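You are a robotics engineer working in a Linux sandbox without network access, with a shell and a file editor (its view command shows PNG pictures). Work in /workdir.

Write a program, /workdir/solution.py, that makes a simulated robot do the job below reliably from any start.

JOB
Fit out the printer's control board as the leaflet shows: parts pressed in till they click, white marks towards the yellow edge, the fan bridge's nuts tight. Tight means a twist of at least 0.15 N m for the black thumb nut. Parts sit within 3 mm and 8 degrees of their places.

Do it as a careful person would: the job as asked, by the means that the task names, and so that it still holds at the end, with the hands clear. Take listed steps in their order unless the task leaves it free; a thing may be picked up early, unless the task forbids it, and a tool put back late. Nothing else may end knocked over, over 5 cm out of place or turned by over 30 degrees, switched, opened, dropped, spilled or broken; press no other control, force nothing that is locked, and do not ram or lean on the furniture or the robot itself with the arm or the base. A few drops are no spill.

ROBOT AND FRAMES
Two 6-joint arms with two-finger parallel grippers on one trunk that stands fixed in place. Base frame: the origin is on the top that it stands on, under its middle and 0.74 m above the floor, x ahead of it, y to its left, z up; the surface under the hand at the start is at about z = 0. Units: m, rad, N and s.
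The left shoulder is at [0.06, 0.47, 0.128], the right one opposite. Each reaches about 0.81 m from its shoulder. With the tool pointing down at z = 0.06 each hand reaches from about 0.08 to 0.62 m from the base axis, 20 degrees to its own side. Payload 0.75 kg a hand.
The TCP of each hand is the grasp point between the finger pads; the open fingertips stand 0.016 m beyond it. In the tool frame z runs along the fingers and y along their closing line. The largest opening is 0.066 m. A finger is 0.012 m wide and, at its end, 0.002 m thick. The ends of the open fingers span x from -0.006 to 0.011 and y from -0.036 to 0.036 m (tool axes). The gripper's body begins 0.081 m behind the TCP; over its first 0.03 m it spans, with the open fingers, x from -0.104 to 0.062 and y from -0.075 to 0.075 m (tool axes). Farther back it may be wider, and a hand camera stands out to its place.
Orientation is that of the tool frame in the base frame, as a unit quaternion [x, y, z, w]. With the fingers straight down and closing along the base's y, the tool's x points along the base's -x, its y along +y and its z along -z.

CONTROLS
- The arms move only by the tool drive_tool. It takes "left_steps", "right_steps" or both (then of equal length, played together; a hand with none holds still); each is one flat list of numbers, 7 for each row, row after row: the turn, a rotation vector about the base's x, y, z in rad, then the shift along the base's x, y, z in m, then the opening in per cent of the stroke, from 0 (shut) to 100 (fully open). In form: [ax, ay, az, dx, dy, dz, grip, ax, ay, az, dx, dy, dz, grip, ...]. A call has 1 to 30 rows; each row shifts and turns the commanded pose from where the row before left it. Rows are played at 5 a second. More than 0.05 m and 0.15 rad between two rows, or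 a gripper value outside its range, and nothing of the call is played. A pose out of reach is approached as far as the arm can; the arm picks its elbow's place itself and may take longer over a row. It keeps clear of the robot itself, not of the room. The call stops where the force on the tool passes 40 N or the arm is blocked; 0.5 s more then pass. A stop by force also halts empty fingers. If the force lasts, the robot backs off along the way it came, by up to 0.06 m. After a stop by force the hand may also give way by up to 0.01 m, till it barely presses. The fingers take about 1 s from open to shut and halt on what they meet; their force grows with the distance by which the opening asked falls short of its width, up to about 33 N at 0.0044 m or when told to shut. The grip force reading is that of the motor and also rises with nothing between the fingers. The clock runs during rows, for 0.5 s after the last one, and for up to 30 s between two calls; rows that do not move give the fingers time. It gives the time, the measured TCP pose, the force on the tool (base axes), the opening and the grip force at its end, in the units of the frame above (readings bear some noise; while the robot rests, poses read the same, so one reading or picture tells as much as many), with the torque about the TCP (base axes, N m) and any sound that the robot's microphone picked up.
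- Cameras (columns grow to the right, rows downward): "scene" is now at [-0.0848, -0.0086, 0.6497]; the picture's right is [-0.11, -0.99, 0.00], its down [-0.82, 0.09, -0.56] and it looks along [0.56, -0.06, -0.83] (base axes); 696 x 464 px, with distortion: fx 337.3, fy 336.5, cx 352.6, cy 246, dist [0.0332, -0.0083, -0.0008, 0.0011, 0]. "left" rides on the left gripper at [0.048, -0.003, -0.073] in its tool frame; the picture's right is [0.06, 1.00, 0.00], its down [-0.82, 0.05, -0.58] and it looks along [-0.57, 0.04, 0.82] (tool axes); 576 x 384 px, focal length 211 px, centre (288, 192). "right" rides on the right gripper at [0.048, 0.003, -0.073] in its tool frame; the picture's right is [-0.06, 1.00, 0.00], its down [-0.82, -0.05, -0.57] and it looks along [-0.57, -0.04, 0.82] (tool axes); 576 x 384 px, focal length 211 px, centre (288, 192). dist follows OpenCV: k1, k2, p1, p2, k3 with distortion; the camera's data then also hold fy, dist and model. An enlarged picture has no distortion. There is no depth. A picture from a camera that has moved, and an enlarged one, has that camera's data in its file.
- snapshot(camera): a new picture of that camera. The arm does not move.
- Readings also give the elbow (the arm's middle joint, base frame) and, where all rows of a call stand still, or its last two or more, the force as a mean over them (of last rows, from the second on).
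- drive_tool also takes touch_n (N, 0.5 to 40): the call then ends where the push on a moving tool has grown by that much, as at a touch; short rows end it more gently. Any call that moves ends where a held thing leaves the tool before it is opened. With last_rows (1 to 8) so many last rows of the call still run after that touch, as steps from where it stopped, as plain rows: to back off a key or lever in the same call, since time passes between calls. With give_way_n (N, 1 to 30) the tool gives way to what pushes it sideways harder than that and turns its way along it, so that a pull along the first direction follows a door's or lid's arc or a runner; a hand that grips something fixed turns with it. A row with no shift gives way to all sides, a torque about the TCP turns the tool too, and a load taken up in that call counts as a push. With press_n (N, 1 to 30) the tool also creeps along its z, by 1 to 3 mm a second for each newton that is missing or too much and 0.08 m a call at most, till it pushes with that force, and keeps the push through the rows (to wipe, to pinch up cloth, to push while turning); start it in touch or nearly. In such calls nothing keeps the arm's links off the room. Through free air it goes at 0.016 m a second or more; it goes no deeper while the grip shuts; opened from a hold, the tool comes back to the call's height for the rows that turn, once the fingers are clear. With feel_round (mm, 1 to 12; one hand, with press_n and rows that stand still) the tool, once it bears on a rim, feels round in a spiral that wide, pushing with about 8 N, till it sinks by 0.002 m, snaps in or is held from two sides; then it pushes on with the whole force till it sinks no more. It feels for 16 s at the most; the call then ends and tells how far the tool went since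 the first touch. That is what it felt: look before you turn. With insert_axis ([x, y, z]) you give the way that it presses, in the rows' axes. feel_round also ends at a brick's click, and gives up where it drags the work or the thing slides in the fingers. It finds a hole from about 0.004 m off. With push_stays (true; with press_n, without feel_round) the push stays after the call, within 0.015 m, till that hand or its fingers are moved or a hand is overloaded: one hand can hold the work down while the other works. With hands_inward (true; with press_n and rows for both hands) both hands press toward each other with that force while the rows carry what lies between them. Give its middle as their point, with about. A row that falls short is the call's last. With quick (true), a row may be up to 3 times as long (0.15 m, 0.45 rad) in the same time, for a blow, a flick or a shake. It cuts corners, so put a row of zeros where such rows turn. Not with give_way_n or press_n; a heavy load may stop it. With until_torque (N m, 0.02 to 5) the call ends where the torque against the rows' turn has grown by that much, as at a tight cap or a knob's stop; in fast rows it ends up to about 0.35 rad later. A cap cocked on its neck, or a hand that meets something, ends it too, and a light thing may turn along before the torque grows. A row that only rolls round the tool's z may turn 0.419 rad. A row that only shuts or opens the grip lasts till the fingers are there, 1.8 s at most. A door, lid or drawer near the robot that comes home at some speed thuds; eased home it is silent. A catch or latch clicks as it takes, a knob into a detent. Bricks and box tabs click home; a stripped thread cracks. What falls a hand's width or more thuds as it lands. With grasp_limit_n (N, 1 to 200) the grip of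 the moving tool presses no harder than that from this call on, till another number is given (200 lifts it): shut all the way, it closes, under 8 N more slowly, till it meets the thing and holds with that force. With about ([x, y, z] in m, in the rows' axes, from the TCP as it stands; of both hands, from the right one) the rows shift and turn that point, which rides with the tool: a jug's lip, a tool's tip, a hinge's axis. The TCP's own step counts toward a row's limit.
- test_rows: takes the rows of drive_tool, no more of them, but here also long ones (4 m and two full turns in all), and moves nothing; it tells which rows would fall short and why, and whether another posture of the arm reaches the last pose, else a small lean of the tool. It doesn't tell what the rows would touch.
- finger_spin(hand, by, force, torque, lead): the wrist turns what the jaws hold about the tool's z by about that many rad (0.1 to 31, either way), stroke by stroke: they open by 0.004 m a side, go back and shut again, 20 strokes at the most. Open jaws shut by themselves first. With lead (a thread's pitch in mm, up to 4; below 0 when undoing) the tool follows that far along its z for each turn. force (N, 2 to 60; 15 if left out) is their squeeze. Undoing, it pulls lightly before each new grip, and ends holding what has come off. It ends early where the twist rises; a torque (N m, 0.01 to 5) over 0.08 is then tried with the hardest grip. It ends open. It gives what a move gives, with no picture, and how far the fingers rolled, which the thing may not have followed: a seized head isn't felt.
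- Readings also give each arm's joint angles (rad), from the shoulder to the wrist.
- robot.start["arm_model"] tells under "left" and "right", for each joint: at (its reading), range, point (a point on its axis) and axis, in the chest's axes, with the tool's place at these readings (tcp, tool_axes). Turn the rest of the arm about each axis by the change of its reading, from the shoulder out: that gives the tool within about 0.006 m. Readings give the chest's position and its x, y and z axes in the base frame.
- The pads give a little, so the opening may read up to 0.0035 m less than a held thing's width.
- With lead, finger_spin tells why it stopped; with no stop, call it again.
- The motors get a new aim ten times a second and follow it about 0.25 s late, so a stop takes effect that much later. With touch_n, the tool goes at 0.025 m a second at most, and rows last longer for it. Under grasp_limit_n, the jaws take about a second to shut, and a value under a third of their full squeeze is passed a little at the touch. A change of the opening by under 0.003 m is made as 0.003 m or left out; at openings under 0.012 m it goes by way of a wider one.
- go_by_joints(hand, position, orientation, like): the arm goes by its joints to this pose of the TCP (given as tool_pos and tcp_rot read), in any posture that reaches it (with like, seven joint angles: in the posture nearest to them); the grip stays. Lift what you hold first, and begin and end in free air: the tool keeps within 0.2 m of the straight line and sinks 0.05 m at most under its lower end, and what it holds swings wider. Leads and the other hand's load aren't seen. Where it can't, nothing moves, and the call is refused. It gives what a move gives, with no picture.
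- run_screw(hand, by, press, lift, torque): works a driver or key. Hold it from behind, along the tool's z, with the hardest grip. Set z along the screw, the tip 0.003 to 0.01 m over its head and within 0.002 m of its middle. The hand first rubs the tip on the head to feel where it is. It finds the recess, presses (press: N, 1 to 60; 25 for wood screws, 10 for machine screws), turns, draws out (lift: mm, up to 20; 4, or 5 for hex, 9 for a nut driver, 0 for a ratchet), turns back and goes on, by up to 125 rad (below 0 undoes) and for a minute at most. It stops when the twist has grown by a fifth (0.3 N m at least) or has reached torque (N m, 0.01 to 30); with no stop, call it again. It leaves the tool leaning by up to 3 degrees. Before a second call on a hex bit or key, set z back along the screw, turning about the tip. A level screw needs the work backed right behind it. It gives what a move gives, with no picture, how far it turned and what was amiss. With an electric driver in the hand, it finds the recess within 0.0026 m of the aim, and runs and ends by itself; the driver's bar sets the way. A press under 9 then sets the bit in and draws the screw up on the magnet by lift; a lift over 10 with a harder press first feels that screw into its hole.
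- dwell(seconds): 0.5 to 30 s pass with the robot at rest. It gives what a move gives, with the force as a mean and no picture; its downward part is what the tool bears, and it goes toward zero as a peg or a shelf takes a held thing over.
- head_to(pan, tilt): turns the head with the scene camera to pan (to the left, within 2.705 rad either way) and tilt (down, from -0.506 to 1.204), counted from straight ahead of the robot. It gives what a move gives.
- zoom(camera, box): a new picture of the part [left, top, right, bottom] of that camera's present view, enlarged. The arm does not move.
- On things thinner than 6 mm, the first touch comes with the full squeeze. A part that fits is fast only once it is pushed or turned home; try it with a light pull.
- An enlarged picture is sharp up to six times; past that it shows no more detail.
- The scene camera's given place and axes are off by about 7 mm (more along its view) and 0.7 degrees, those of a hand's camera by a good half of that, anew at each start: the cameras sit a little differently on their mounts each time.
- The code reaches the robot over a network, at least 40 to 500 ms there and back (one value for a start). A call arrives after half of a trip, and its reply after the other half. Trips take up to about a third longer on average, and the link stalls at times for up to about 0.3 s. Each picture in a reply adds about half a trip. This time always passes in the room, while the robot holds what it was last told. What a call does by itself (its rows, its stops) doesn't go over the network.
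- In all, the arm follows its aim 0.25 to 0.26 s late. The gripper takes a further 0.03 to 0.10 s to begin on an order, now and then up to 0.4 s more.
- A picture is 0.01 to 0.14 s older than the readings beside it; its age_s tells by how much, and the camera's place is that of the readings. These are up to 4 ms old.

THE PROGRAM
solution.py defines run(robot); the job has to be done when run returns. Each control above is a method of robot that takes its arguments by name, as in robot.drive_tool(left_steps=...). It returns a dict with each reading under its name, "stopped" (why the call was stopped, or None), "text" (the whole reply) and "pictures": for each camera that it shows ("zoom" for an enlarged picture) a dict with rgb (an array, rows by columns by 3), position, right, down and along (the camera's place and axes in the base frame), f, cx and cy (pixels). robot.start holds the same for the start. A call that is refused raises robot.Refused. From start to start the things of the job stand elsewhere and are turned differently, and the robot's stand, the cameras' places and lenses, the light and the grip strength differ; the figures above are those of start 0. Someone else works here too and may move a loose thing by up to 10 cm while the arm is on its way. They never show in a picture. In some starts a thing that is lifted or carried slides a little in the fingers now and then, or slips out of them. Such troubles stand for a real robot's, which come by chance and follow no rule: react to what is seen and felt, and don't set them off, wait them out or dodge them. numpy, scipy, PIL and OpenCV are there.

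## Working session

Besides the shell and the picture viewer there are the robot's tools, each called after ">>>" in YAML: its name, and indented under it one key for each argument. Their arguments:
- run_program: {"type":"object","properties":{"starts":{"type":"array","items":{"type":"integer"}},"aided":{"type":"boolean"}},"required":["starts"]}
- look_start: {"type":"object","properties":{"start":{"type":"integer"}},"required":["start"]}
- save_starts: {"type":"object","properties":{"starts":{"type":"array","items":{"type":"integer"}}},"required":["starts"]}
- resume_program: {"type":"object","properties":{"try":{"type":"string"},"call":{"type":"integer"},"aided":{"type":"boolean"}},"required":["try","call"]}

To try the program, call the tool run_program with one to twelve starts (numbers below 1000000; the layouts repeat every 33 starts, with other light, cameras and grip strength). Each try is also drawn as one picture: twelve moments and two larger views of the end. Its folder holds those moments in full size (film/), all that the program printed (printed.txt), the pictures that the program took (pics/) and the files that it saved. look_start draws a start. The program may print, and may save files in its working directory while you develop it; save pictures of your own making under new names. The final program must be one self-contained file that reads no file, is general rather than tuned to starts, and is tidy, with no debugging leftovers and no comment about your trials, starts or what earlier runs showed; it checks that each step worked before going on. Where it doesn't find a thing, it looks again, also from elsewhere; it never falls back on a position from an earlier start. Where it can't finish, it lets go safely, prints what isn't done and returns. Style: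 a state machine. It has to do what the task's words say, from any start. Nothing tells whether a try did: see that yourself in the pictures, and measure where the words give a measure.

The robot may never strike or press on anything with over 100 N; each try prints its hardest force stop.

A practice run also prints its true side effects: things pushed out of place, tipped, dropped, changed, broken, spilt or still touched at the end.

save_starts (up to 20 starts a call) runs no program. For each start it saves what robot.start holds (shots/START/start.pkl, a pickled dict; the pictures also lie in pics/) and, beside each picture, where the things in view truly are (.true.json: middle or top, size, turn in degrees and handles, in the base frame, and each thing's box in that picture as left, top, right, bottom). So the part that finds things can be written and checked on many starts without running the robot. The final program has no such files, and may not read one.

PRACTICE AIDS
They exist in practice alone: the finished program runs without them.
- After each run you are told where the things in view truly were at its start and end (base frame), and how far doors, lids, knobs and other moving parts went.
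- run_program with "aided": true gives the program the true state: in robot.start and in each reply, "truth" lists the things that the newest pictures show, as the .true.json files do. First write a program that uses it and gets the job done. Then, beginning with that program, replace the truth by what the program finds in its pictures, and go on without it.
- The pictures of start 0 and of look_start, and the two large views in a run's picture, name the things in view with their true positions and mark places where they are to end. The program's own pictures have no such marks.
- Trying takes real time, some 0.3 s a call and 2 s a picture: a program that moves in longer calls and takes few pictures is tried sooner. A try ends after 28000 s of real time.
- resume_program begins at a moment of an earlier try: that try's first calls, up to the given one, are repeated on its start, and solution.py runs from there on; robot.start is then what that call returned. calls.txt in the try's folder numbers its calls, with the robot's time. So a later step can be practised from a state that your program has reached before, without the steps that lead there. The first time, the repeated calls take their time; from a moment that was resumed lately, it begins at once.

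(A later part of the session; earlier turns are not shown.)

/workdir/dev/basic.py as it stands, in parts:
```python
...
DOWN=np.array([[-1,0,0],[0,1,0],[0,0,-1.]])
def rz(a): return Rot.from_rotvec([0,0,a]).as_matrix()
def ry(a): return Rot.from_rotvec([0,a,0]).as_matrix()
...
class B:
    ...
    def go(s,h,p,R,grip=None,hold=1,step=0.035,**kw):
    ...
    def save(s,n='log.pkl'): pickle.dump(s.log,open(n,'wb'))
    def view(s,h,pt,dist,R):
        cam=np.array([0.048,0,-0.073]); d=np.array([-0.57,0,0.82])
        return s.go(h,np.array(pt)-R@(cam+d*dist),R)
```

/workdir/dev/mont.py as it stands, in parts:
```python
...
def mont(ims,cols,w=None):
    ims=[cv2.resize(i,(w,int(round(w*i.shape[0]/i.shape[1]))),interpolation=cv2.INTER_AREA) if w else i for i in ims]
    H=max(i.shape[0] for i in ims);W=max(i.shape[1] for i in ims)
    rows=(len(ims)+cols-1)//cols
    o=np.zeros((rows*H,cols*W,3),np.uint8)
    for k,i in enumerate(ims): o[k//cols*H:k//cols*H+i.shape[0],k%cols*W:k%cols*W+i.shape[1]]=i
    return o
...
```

View /workdir/v/a.png

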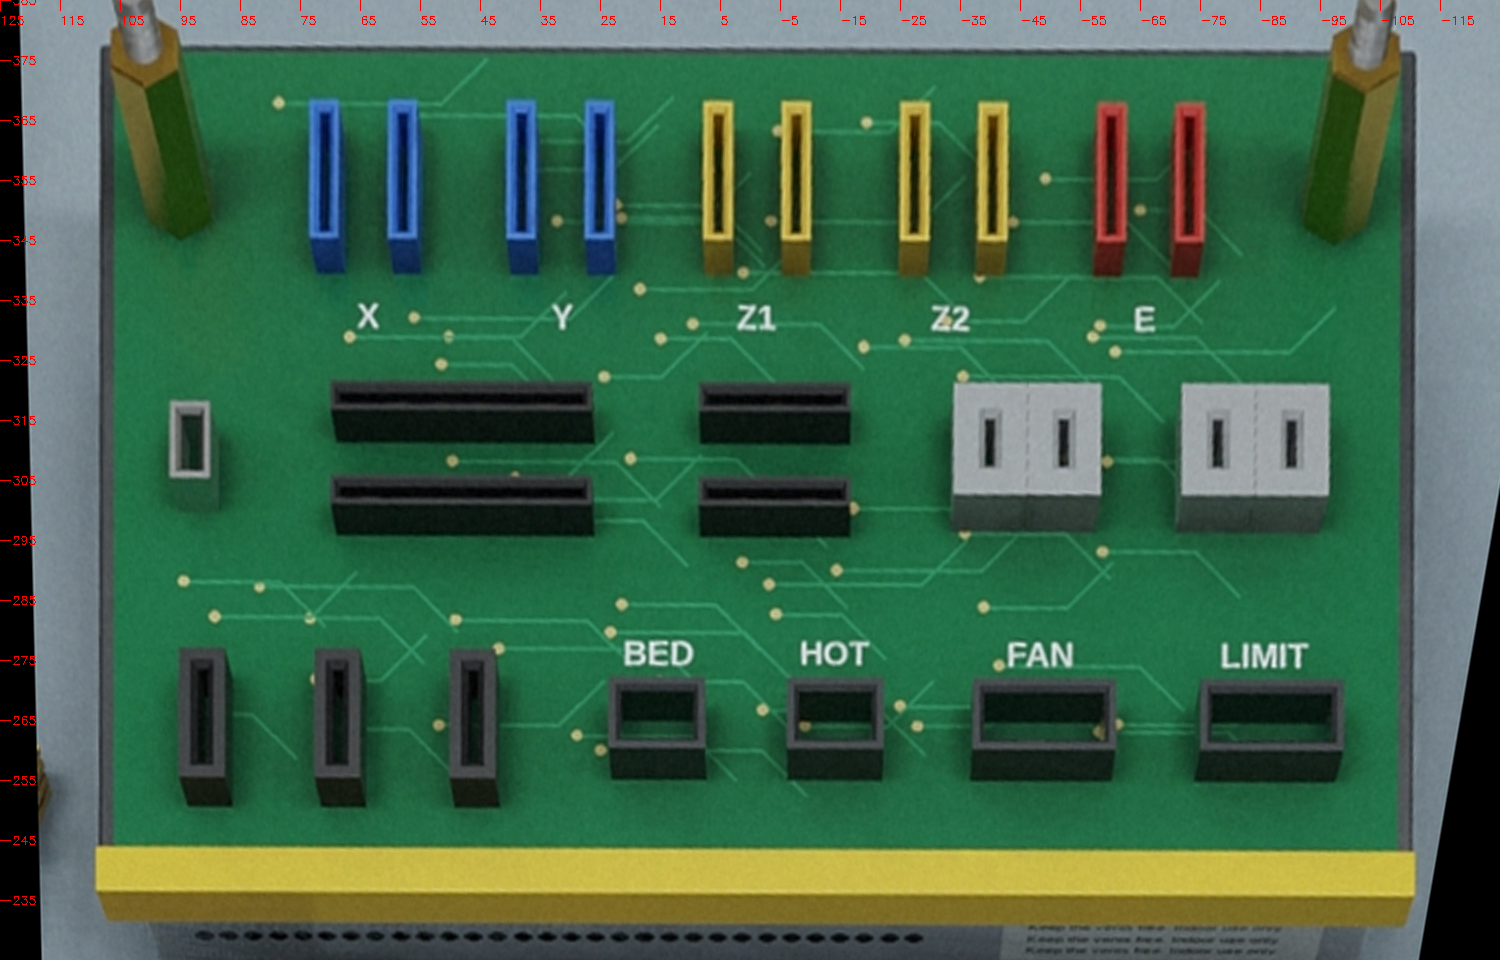

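```bash
mkdir -p /workdir/src && cd /workdir && cat > dev/core0.py <<'EOF'
"""model-fitting core (development), units mm"""
import numpy as np, cv2
from scipy.spatial import ConvexHull
from scipy.spatial.transform import Rotation as Rot
def pose(R=None,p=(0,0,0)):
    T=np.eye(4)
    if R is not None: T[:3,:3]=R
    T[:3,3]=p; return T
def inv(T): return pose(T[:3,:3].T,-T[:3,:3].T@T[:3,3])
def rot(w): return cv2.Rodrigues(np.asarray(w,float))[0]
def app(T,P): return P@T[:3,:3].T+T[:3,3]
def box(x0,x1,y0,y1,z0,z1,m,r=0.): return (np.array([[x,y,z] for x in(x0,x1) for y in(y0,y1) for z in(z0,z1)],float),m,r)
def cbox(x,y,sx,sy,z0,z1,m,r=0.): return box(x-sx/2,x+sx/2,y-sy/2,y+sy/2,z0,z1,m,r)
def prism(x,y,rad,n,z0,z1,m,ph=0.):
    a=ph+np.arange(n)*2*np.pi/n
    return (np.array([[x+rad*np.cos(t),y+rad*np.sin(t),z] for t in a for z in(z0,z1)]),m,0.)
class Model:
    def __init__(s,solids,step):
        s.mats=sorted({m for _,m,_ in solids}); planes=[];first=[];pm=[];E=[];off=0
        for k,(V,m,r) in enumerate(solids):
            eq=ConvexHull(V).equations
            eq=eq[np.unique(np.round(eq,5),axis=0,return_index=True)[1]]
            first.append(len(planes)); on=np.abs(V@eq[:,:3].T+eq[:,3])<1e-4
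            for a in range(len(eq)):
                for b in range(a):
                    v=np.flatnonzero(on[:,a]&on[:,b])
                    if len(v)==2:
                        L=np.linalg.norm(V[v[0]]-V[v[1]]); n=int(L/step+0.4)
                        if n==0 and L>0.5*step: n=1
                        for f in (np.arange(n)+.5)/max(n,1): E.append((off+v[0],off+v[1],f,first[-1]+a,first[-1]+b,r))
            planes+=list(eq); pm+=[s.mats.index(m)]*len(eq); off+=len(V)
        s.planes=np.array(planes); s.first=np.array(first); s.pm=np.array(pm)
        s.owner=np.repeat(np.arange(len(first)),np.diff(first+[len(planes)]))
        s.V=np.vstack([V for V,_,_ in solids]); E=np.array(E)
        s.i,s.j,s.f,s.a,s.b,s.r=E[:,0].astype(int),E[:,1].astype(int),E[:,2],E[:,3].astype(int),E[:,4].astype(int),E[:,5]
        s.P=s.pts(s.V); t=s.V[s.j]-s.V[s.i]; s.T=t/np.linalg.norm(t,axis=1)[:,None]
    def pts(s,V): return V[s.i]*(1-s.f[:,None])+V[s.j]*s.f[:,None]
    def cast(s,o,D):
        den=(s.planes[:,:3]@D.T).astype('f'); num=-(s.planes[:,:3]@o+s.planes[:,3]).astype('f')[:,None]
        den[np.abs(den)<1e-9]=1e-9
        t=num/den; tin=np.where(den<0,t,-np.inf)
        a=np.maximum.reduceat(tin,s.first); b=np.minimum.reduceat(np.where(den>0,t,np.inf),s.first)
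        a=np.where((a<b)&(a>0),a,np.inf); k=a.argmin(0); th=a.min(0)
        pl=np.where(s.owner[:,None]==k,tin,-np.inf).argmax(0)
        return th,np.where(np.isfinite(th),pl,-1)
    def visible(s,eye,side=0.12):
        D=s.P-eye; d=np.linalg.norm(D,axis=1); D=D/d[:,None]
        na,nb=s.planes[s.a,:3],s.planes[s.b,:3]
        fa,fb=(na*D).sum(1)<0,(nb*D).sum(1)<0
        sil=fa!=fb
        k=np.flatnonzero((fa|fb)&(sil|((na*nb).sum(1)<0.8))&(np.abs((s.T*D).sum(1))<0.95))
        n=np.cross(s.T[k],D[k]); n/=np.linalg.norm(n,axis=1)[:,None]
        n*=np.sign(((na+nb)[k]*n).sum(1)+1e-9)[:,None]
        t1,p1=s.cast(eye,(s.P[k]-side*n-eye)/d[k,None]); t2,p2=s.cast(eye,(s.P[k]+side*n-eye)/d[k,None])
        own=s.owner[s.a[k]]
        ok=(np.minimum(t1,t2)>d[k]-1.0)&(((p1>=0)&(s.owner[p1]==own))|((p2>=0)&(s.owner[p2]==own)))
        same=(p1>=0)&(p2>=0)&(s.pm[p1]==s.pm[p2])
        ok&=~(same&((s.planes[p1,:3]*s.planes[p2,:3]).sum(1)>0.9))
        shift=np.where(sil[k],-s.r[k]*(((na+nb)[k]*n).sum(1)-1),0)[:,None]*n
        shift+=np.where(~sil[k],-s.r[k]*0.29,0)[:,None]*(na+nb)[k]
        return k[ok],shift[ok],same[ok]
class Pic:
    def __init__(s,p):
        s.f,s.c=p['f'],np.array([p['cx'],p['cy']],float); s.rgb=p['rgb']
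        R=np.c_[p['right'],p['down'],p['along']]; u,_,vt=np.linalg.svd(R)
        s.T=pose(u@vt,np.array(p['position'])*1000)
        s.im=cv2.GaussianBlur(np.sqrt(s.rgb.astype('f')+4)*16,(0,0),0.7); s.mask=None
    def proj(s,Pc): return s.f*Pc[...,:2]/Pc[...,2:]+s.c
def match(pic,T,P,Tg,rad,sig=None):
    """T: model->camera. returns uv, normal, offset, strength"""
    Pc=app(T,P); uv=pic.proj(Pc); t=pic.proj(Pc+0.1*Tg@T[:3,:3].T)-uv; t/=np.linalg.norm(t,axis=1)[:,None]+1e-9
    n=np.c_[-t[:,1],t[:,0]]; st=max(0.5,rad/16); o=np.arange(-rad-2*st,rad+2*st+1e-6,st)
    prof=0
    for a in (-1.5,0,1.5):
        q=(uv+a*t)[:,None]+o[None,:,None]*n[:,None]
        prof=prof+cv2.remap(pic.im,q[...,0].astype('f'),q[...,1].astype('f'),cv2.INTER_LINEAR,borderMode=cv2.BORDER_REPLICATE)/3
    g=np.linalg.norm(prof[:,2:]-prof[:,:-2],axis=2)/(2*st); o=o[1:-1]
    pk=(g[:,1:-1]>=g[:,:-2])&(g[:,1:-1]>=g[:,2:])
    sc=np.where(pk,np.minimum(g[:,1:-1],12+0.1*g[:,1:-1]),0)*np.exp(-0.5*(o[1:-1]/(sig or rad*0.7))**2)
    k=sc.argmax(1)+1; r=np.arange(len(k)); a,b,c=g[r,k-1],g[r,k],g[r,k+1]
    e=o[k]+st*np.clip(0.5*(a-c)/(a-2*b+c-1e-9),-.5,.5)
    h,w=pic.im.shape[:2]
    ok=(uv[:,0]>3)&(uv[:,0]<w-4)&(uv[:,1]>3)&(uv[:,1]<h-4)&(Pc[:,2]>10)&(sc.max(1)>0)
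    if pic.mask is not None: ok&=~pic.mask[np.clip(uv[:,1],0,h-1).astype(int),np.clip(uv[:,0],0,w-1).astype(int)]
    return uv,n,e,np.where(ok,b,0)
def jac(pic,T,P,n,c):
    Pc=app(T,P); z=Pc[:,2:]
    g=pic.f*np.c_[n/z,-(n*Pc[:,:2]).sum(1)[:,None]/z**2]@T[:3,:3]
    return np.c_[np.cross(P-c,g),g]
def step(T,x,c): 
    R=rot(x[:3]); return T@pose(R,c-R@c+x[3:])
def fit(m,pic,T,rads,its=2):
    c=m.P.mean(0)
    for rad in rads:
        k,sh,same=m.visible(inv(T)[:3,3]); P=m.P[k]+sh
        for _ in range(its):
            uv,n,e,g=match(pic,T,P,m.T[k],rad)
            J=jac(pic,T,P,n,c); w0=np.clip((g-1.5)/5,0,1)*np.where(same,0.4,1); x=np.zeros(6)
            for i in range(6):
                r=e-J@x; w=w0/(1+(r/(0.15*rad+0.15))**2)
                x=np.linalg.solve((J.T*w)@J+np.diag([400,400,400,.1,.1,.1]),(J.T*w)@e)
            T=step(T,x,c)
    return T,float((w0*(np.abs(r)<1)).sum()/max(1,(g>0).sum()))
def draw(m,pic,T,scale=1,col=(0,255,255)):
    im=cv2.resize(pic.rgb[:,:,::-1],None,fx=scale,fy=scale,interpolation=cv2.INTER_CUBIC)
    k,sh,same=m.visible(inv(T)[:3,3]); Pc=app(T,m.P[k]+sh)
    for u,sm in zip((pic.proj(Pc[Pc[:,2]>5])+.5)*scale-.5,same):
        if np.abs(u).max()<5000: cv2.circle(im,tuple(np.round(u*16).astype(int)),12,(255,0,255) if sm else col,-1,cv2.LINE_AA,4)
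    return im
def bundle(build,par,free,pics,Ts,stepmm,rad=2.5,its=4,verbose=True):
    """fits the named parameters and all poses"""
    for it in range(its):
        m=Model(build(par),stepmm); c=m.P.mean(0); dP=[]
        for nme in free:
            q=dict(par); q[nme]+=0.01; dP.append((m.pts(np.vstack([V for V,_,_ in build(q)]))-m.P)/0.01)
        dP=np.array(dP); rows=[]
        for pic,T in zip(pics,Ts):
            k,sh,same=m.visible(inv(T)[:3,3]); P=m.P[k]+sh
            uv,n,e,g=match(pic,T,P,m.T[k],rad); J=jac(pic,T,P,n,c)
            rows.append((J,np.einsum('pnk,nk->np',dP[:,k],J[:,3:]),e,np.clip((g-1.5)/5,0,1)*np.where(same,0.3,1)))
        xs=[np.zeros(6) for _ in pics]; y=np.zeros(len(free))
        for _ in range(6):
            H=np.eye(len(free))*3; b=np.zeros(len(free)); keep=[]; res=[]
            for (J,K,e,w0),x in zip(rows,xs):
                r=e-J@x-K@y; w=w0/(1+(r/(0.15*rad+0.1))**2); res+=list(r[w0>.5])
                A=np.linalg.inv((J.T*w)@J+np.diag([100,100,100,.01,.01,.01])); B=(J.T*w)@K; ja=(J.T*w)@e
                H+=(K.T*w)@K-B.T@A@B; b+=(K.T*w)@e-B.T@A@ja; keep.append((A,B,ja))
            y=np.linalg.solve(H,b); xs=[A@(ja-B@y) for A,B,ja in keep]
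        Ts=[step(T,x,c) for T,x in zip(Ts,xs)]; par=dict(par)
        for nme,v in zip(free,y): par[nme]+=v
    if verbose:
        sd=np.sqrt(np.diag(np.linalg.inv(H)))
        print('median |res| px %.2f'%np.median(np.abs(res))); print(', '.join('%s=%.2f(%.2f)'%(n,par[n],s) for n,s in zip(free,sd)))
    return par,Ts
EOF
cat > dev/fitboard.py <<'EOF'
import sys,pickle; sys.path.insert(0,'/workdir/dev')
from core0 import *; from mont import *
par=dict(dX=44,dP=32,dR=12.7,dW=4.9,dL=22.6,dH=8.5,pX=0,pY=48,pR=15.24,pW=4.9,pL=42.7,pH=8.5,wY=-3,wL=24.6,r1=-44,r2=-81,rX=0,rW=24,rD=18,rH=9,
 sY=92.5,sX=0,sW=6.5,sL=12.4,sH=9,fX=-44,f1=90,f2=68,f3=46,fW=7.5,fL=20.8,fH=9,tX=-44,t1=16,t2=-13,t3=-47,t4=-84,gW=15.6,oW=23.3,tD=11.7,tH=8.5,
 bx0=-67,bx1=69,by=106,tx1=70,ty=108,tz=-0.8,yx0=-73,yx1=-66,yy=108,yz=2,yz0=-5,kX=44,kY=95,kR=5.5,kH=36,uR=3,uH=48)
def build(p):
    S=[box(p['bx0'],p['bx1'],-p['by'],p['by'],p['tz']-.01,0,'pcb'),box(p['yx1']-1,p['tx1'],-p['ty'],p['ty'],-5,p['tz'],'black'),box(p['yx0'],p['yx1'],-p['yy'],p['yy'],p['yz0'],p['yz'],'yellow')]
    for k,c in zip(range(2,-3,-1),['blue','blue','gold','gold','red']):
        for s in(-1,1): S.append(cbox(p['dX'],k*p['dP']+s*p['dR']/2,p['dL'],p['dW'],-.3,p['dH'],c))
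    for y,L in((p['pY'],p['pL']),(p['wY'],p['wL'])):
        for s in(-1,1): S.append(cbox(p['pX']+s*p['pR']/2,y,p['pW'],L,-.3,p['pH'],'black'))
    for y in(p['r1'],p['r2']): S.append(cbox(p['rX'],y,p['rD'],p['rW'],-.3,p['rH'],'grey'))
    S.append(cbox(p['sX'],p['sY'],p['sL'],p['sW'],-.3,p['sH'],'grey'))
    for y in(p['f1'],p['f2'],p['f3']): S.append(cbox(p['fX'],y,p['fL'],p['fW'],-.3,p['fH'],'black'))
    for y,w in((p['t1'],p['gW']),(p['t2'],p['gW']),(p['t3'],p['oW']),(p['t4'],p['oW'])): S.append(cbox(p['tX'],y,p['tD'],w,-.3,p['tH'],'black'))
    for s in(-1,1): S+=[prism(p['kX'],s*p['kY'],p['kR'],6,-.3,p['kH'],'brass'),prism(p['kX'],s*p['kY'],p['uR'],16,p['kH']-1,p['uH'],'steel')]
    return S
def fmask(pic):
    d=(cv2.GaussianBlur(pic.rgb,(0,0),1.0).max(2)<62).astype('u1')
    k=int(pic.f/14)|1
    d=cv2.morphologyEx(d,cv2.MORPH_OPEN,cv2.getStructuringElement(cv2.MORPH_ELLIPSE,(k,k)))
    return cv2.dilate(d,np.ones((7,7)))>0
if __name__=='__main__':
    L=pickle.load(open('runs/007_start0/log.pkl','rb'))
    m=Model(build(par),2.5); print(len(m.P),len(m.planes))
    pic=Pic(L[1]['pic']); W=pose(None,[302,-1,63])
    T,q=fit(m,pic,inv(pic.T)@W,[12,8,5,3,2]); W=pic.T@T; print(q,W)
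    cv2.imwrite('v/a.png',draw(m,pic,T,2))
    W=pose(None,W[:3,3]); ims=[];Ts=[];pics=[];rng=np.random.default_rng(0)
    for k in range(2,42,2):
        pic=Pic(L[k]['pic']); best=None
        for t in range(10):
            T0=pose(rot(rng.normal(size=3)*0.025*(t>0)),rng.normal(size=3)*3*(t>0))@inv(pic.T)@W
            r=fit(m,pic,T0,[10,6,3,2])
            if best is None or r[1]>best[1]: best=r
        T=best[0]; p2=Pic(L[k+1]['pic']); p2.mask=fmask(p2); T2,q2=fit(m,p2,T,[4,3,2])
        D=inv(pic.T)@W@inv(T2)
        print(k,'%.2f %.2f'%(best[1],q2),np.round(D[:3,3],1),np.round(np.degrees(Rot.from_matrix(D[:3,:3]).as_rotvec()),2),np.round((T2@inv(T))[:3,3],2))
        ims.append(lab(draw(m,p2,T2),k)); Ts.append(T2); pics.append(p2)
    cv2.imwrite('v/b.png',mont(ims,5,380)); pickle.dump((pics,Ts),open('v/board.pkl','wb'))
EOF
time python3 dev/fitboard.py
```

```text
3372 214
0.5872601257290415 [[ 9.99861771e-01  3.80208948e-03 -1.61858728e-02  3.02258356e+02]
 [-3.81676084e-03  9.99992333e-01 -8.75635814e-04 -1.13304235e+00]
 [ 1.61824195e-02  9.37292382e-04  9.99868617e-01  6.39446825e+01]
 [ 0.00000000e+00  0.00000000e+00  0.00000000e+00  1.00000000e+00]]
2 0.52 0.56 [ 3.5 -9.2 12.2] [-4.97  0.58  0.73] [ 1.8   5.66 -3.77]
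4 0.46 0.47 [ 6.  -2.2  3.9] [-2.87 -1.09  1.14] [-1.96  1.19 -0.67]
6 0.42 0.43 [-11.4  15.3   1.9] [1.63 1.89 1.36] [-0.27  0.52  0.51]
8 0.46 0.42 [-18.3   6.9   0.8] [1.67 1.72 1.93] [ 0.72  2.25 -1.41]
10 0.38 0.30 [ 0.6 10.2 -5. ] [ 2.83 -1.7  -0.17] [ 0.35  0.11 -0.18]
12 0.53 0.50 [-23.4   6.2   2.9] [-0.02  3.49 -1.62] [-0.75 -1.96  0.69]
14 0.33 0.29 [-3.9 -4.6 -1.2] [-0.3  -2.95  0.26] [-2.99 -1.09  0.02]
16 0.33 0.38 [-12.2  -0.5  10. ] [-1.57  3.88 -0.8 ] [ 0.64  0.06 -0.28]
18 0.34 0.25 [10.7 -6.2  5.1] [-4.09 -0.3  -1.7 ] [ 0.3   3.74 -3.16]
20 0.35 0.32 [ 9.9  5.8 -8.8] [ 0.37 -1.96 -2.05] [ 0.06 -0.15  0.03]
22 0.36 0.36 [-2.   8.6 -7.1] [-1.35  0.13 -0.58] [-2.19 -3.84  2.06]
24 0.42 0.40 [  0.3 -13.7  -5.3] [-5.76  0.42 -2.14] [-0.57 -0.35 -0.15]
26 0.37 0.35 [-9.8 -3.2 -8. ] [-2.14  5.   -1.07] [ 1.16 -2.31  0.14]
28 0.35 0.38 [ -6.   -0.5 -10.6] [0.29 4.36 2.73] [1.21 2.83 0.54]
30 0.45 0.43 [4.6 5.3 1.9] [1.28 0.5  2.15] [ 1.09 -0.36 -1.04]
32 0.39 0.32 [-7.7 -7.1 -4.4] [-1.97  5.29  1.15] [ 0.28  1.17 -1.31]
34 0.38 0.41 [ 1.8  1.5 -4.5] [2.83 2.3  0.59] [ 1.15 -0.39  0.04]
36 0.31 0.33 [10.5  2.6 -0.7] [ 0.76 -2.31  0.37] [-1.37 -1.91  2.35]
38 0.34 0.48 [ -7.5 -13.7   0.7] [-4.23 -0.04  0.24] [-0.84  3.67 -2.45]
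40 0.36 0.40 [-5.1  4.   0.5] [ 1.48 -0.87  2.98] [-0.36 -1.91  0.24]
real	0m29.555s
user	0m53.838s
sys	0m2.477s
```

View /workdir/v/a.png

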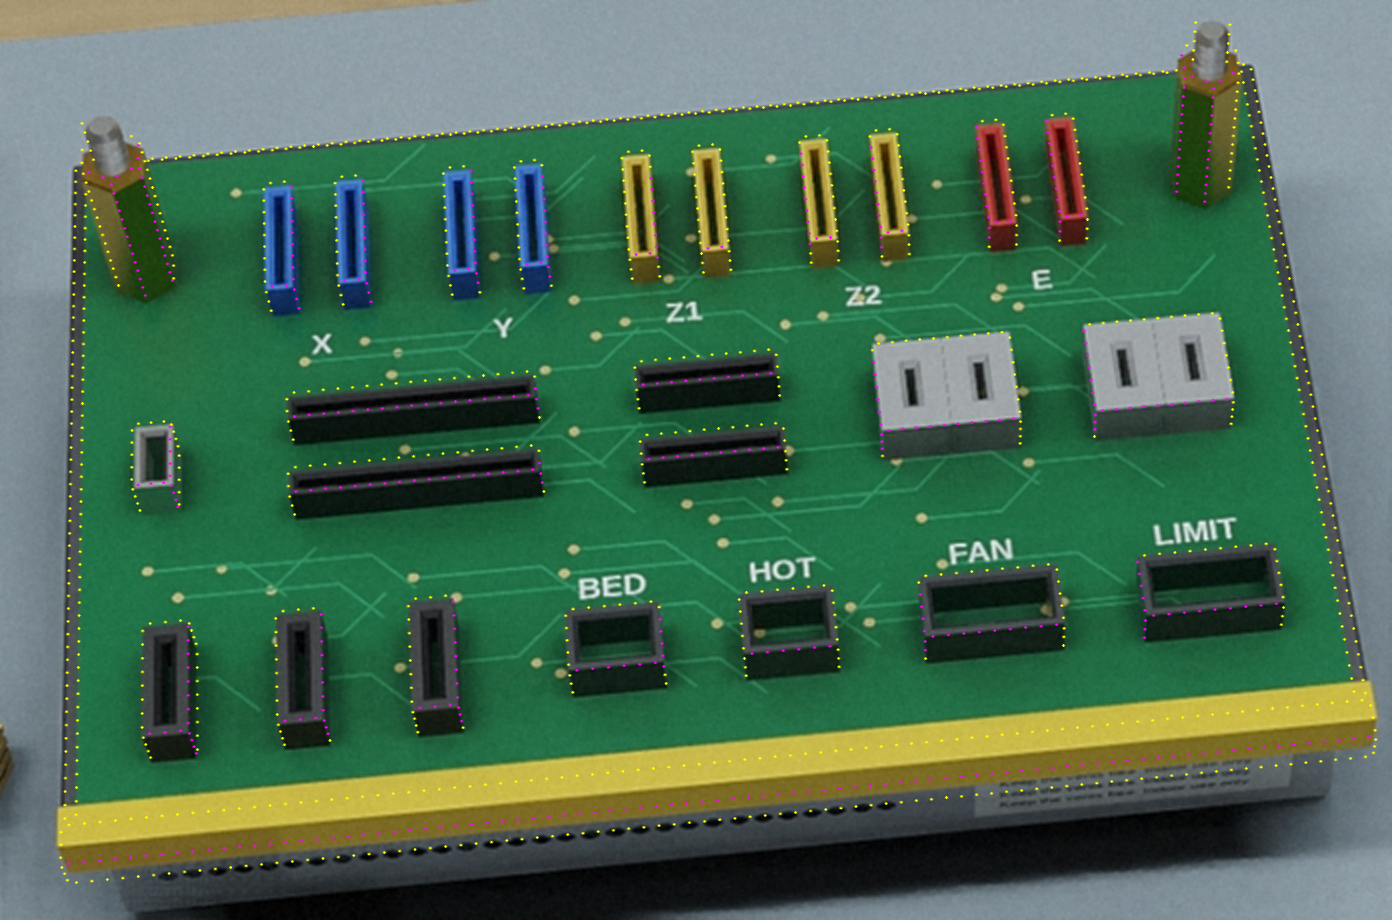

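```bash
cd /workdir && export OPENBLAS_NUM_THREADS=1 && sed -i 's/,-\.3,/,0,/g; s/yx0=-73,yx1=-66/yx0=-70,yx1=-63/; s/bx0=-67/bx0=-63/; s/p\[.kH.\]-1,/p["kH"],/' dev/fitboard.py && python3 dev/fitboard.py > /dev/null && cat > dev/fitboard2.py <<'EOF'
from fitboard import *
pics,Ts=pickle.load(open('v/board.pkl','rb'))
L=pickle.load(open('runs/007_start0/log.pkl','rb'))
free=[k for k in par if k not in('dP','pX')]
p=par
for rad in (4,3,2):
    p,Ts=bundle(build,p,free,pics,Ts,2.5,rad,3,rad==2)
m=Model(build(p),2.5); ims=[]
for i,(pic,T) in enumerate(zip(pics,Ts)):
    Ts[i],q=fit(m,pic,T,[2]); ims.append(lab(draw(m,pic,Ts[i]),'%d %.2f'%(i,q)))
cv2.imwrite('v/b.png',mont(ims,5,380)); pickle.dump((pics,Ts,p),open('v/board2.pkl','wb'))
EOF
python3 dev/fitboard2.py
```

```text
median |res| px 0.45
dX=44.06(0.04), dR=12.74(0.03), dW=4.78(0.03), dL=22.22(0.06), dH=8.61(0.06), pY=47.92(0.09), pR=15.48(0.05), pW=4.36(0.05), pL=43.44(0.16), pH=8.17(0.08), wY=-3.13(0.08), wL=24.38(0.14), r1=-44.11(0.06), r2=-81.62(0.11), rX=-0.02(0.05), rW=24.52(0.10), rD=18.15(0.09), rH=8.81(0.10), sY=92.48(0.10), sX=-0.14(0.10), sW=4.21(0.18), sL=12.22(0.19), sH=9.16(0.14), fX=-44.31(0.07), f1=89.99(0.12), f2=68.00(0.10), f3=46.06(0.10), fW=8.13(0.12), fL=20.02(0.12), fH=7.50(0.13), tX=-44.16(0.05), t1=16.36(0.10), t2=-13.04(0.10), t3=-47.09(0.10), t4=-84.35(0.14), gW=14.81(0.13), oW=23.83(0.15), tD=11.40(0.07), tH=8.31(0.10), bx0=-62.68(0.58), bx1=70.30(0.06), by=106.57(0.07), tx1=69.96(0.58), ty=108.63(0.10), tz=-1.80(0.14), yx0=-69.64(0.06), yx1=-62.39(0.06), yy=109.14(0.27), yz=0.10(0.09), yz0=-6.73(0.10), kX=44.36(0.10), kY=95.07(0.09), kR=5.49(0.06), kH=34.53(0.19), uR=2.80(0.13), uH=48.00(0.58)
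```

View /workdir/v/b.png

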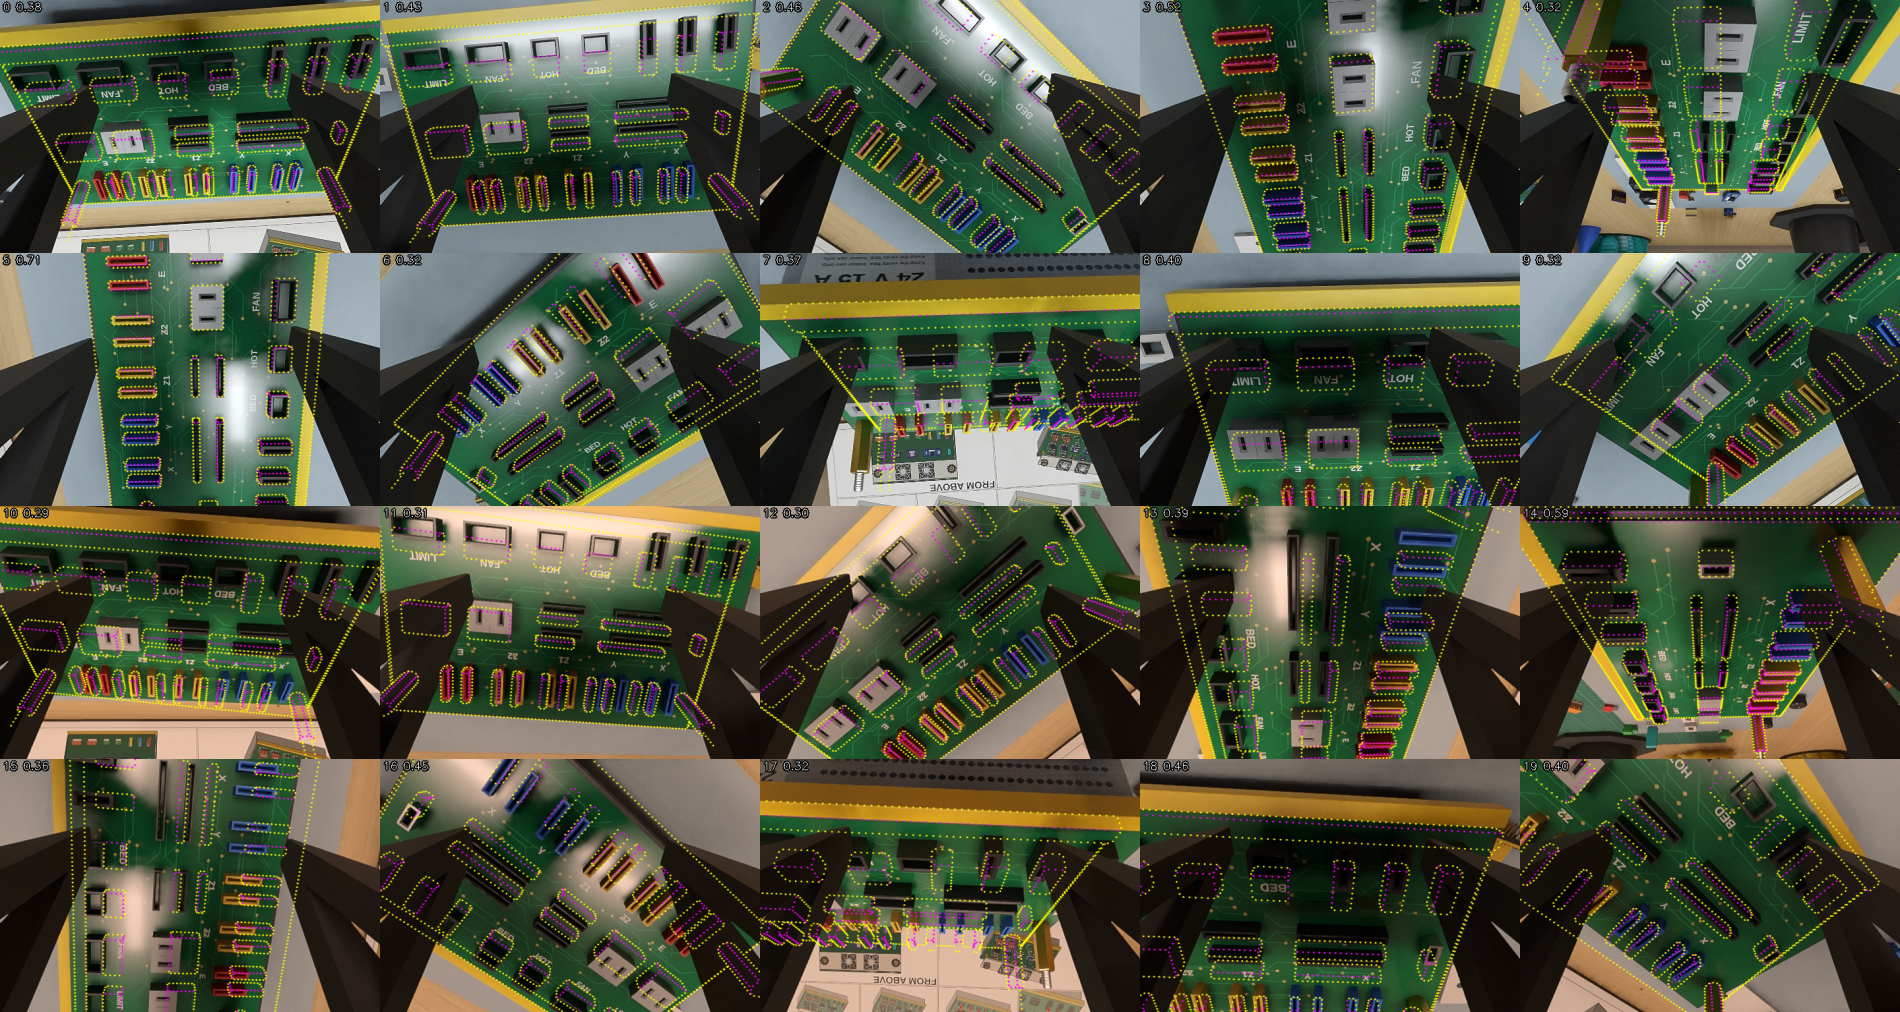

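```bash
cd /workdir && cat > solution.py <<'EOF'
import sys; sys.path.insert(0,'/workdir/dev')
from basic import *
import cv2, json, os
def proj(p,P):
    c=(np.array(P)-p['position'])@np.c_[p['right'],p['down'],p['along']]
    x,y=c[0]/c[2],c[1]/c[2]; k=p.get('dist',np.zeros(5)); r2=x*x+y*y; d=1+k[0]*r2+k[1]*r2*r2
    return np.array([p['f']*x*d+p['cx'],p['f']*y*d+p['cy']])
def run(robot):
    t0=time.time()
    b=B(robot); truth=robot.start['truth']
    n=int(os.getcwd().split('start')[-1].split('_')[0])
    for h,sg in (('right',-1),('left',1)):
        b.go(h,b.pose(h)[0]*[1,1,0]+[0,0,0.3],DOWN)
        b.go(h,[0.38,sg*0.6,0.33],DOWN)
    p=b.pic('scene',tag='scene')
    pin=[t for t in json.load(open('/workdir/shots/%d/pics/000_scene.true.json'%(n%33)))['things']]
    hsv=cv2.cvtColor(p['rgb'],cv2.COLOR_RGB2HSV)
    g=((hsv[...,0]>55)&(hsv[...,0]<76)&(hsv[...,1]>140)).astype('u1')
    g=cv2.morphologyEx(g,cv2.MORPH_CLOSE,np.ones((5,5)))
    _,lab,st,ce=cv2.connectedComponentsWithStats(g); k=1+st[1:,4].argmax(); u=ce[k]
    d=p['along']+p['right']*(u[0]-p['cx'])/p['f']+p['down']*(u[1]-p['cy'])/p['f']
    B0=p['position']+d*(0.064-p['position'][2])/d[2]; print('board',B0)
    def zoom(P,w,tag):
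        u=proj(p,P); H,W=p['rgb'].shape[:2]
        u=np.clip(u,[w,w/1.5],[W-w,H-w/1.5])
        b.pic('scene',[u[0]-w,u[1]-w/1.5,u[0]+w,u[1]+w/1.5],tag=tag); b.log[-1]['truth']=truth
    zoom(B0,70,'board'); zoom(B0+[0.24,0,0.03],90,'leaflet')
    for dx in (0.1,-0.04,-0.18):
        for dy in (0.34,0.17,-0.17,-0.34): zoom([B0[0]+dx,B0[1]+dy,0.01],60,'tile')
    rng=np.random.default_rng(n)
    for h,sg in (('right',-1),('left',1)):
        sh=np.array([0.06,sg*0.47]); b.go(h,[0.35,sg*0.4,0.22],DOWN)
        if np.linalg.norm(B0[:2]-sh)<0.6:
            az=np.arctan2(*(B0[:2]-sh)[::-1])
            for yaw,tilt in ((0,0),(1.2,0.1),(-1.2,0.1)):
                b.view(h,B0,0.19,rz(az+yaw)@ry(tilt)@DOWN); b.go(h,*b.cmd[h])
                b.pic(h,[144,96,432,288],tag='board'); b.log[-1]['B0']=B0
            b.go(h,b.cmd[h][0]*[1,1,0]+[0,0,0.2],b.cmd[h][1])
        seen=set()
        for t in truth:
            c=np.array(t['centre']); dd=np.linalg.norm(c[:2]-sh)
            if not(0.24<dd<0.5) or (c[1]-B0[1])*sg<0 or t['name'] in seen or 'bridge' in t['name']: continue
            if abs(c[1]-B0[1])<0.19 and abs(c[0]-B0[0])<0.15: continue
            seen.add(t['name']); az=np.arctan2(*(c[:2]-sh)[::-1])
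            y0=rng.uniform(-1.5,0)
            for j,yaw in enumerate((y0,y0+1.5)):
                b.view(h,c,0.165,rz(az+yaw)@ry(rng.uniform(-0.25,0.1))@DOWN)
                b.pic(h,[228,152,348,232],tag=t['name']); b.log[-1]['thing']=t
        b.go(h,b.cmd[h][0]*[1,1,0]+[0,0,0.2],b.cmd[h][1]); b.go(h,[0.35,sg*0.5,0.25],DOWN)
    b.save(); print('real',t0,time.time()-t0)
EOF
```

```text
(no output)
```

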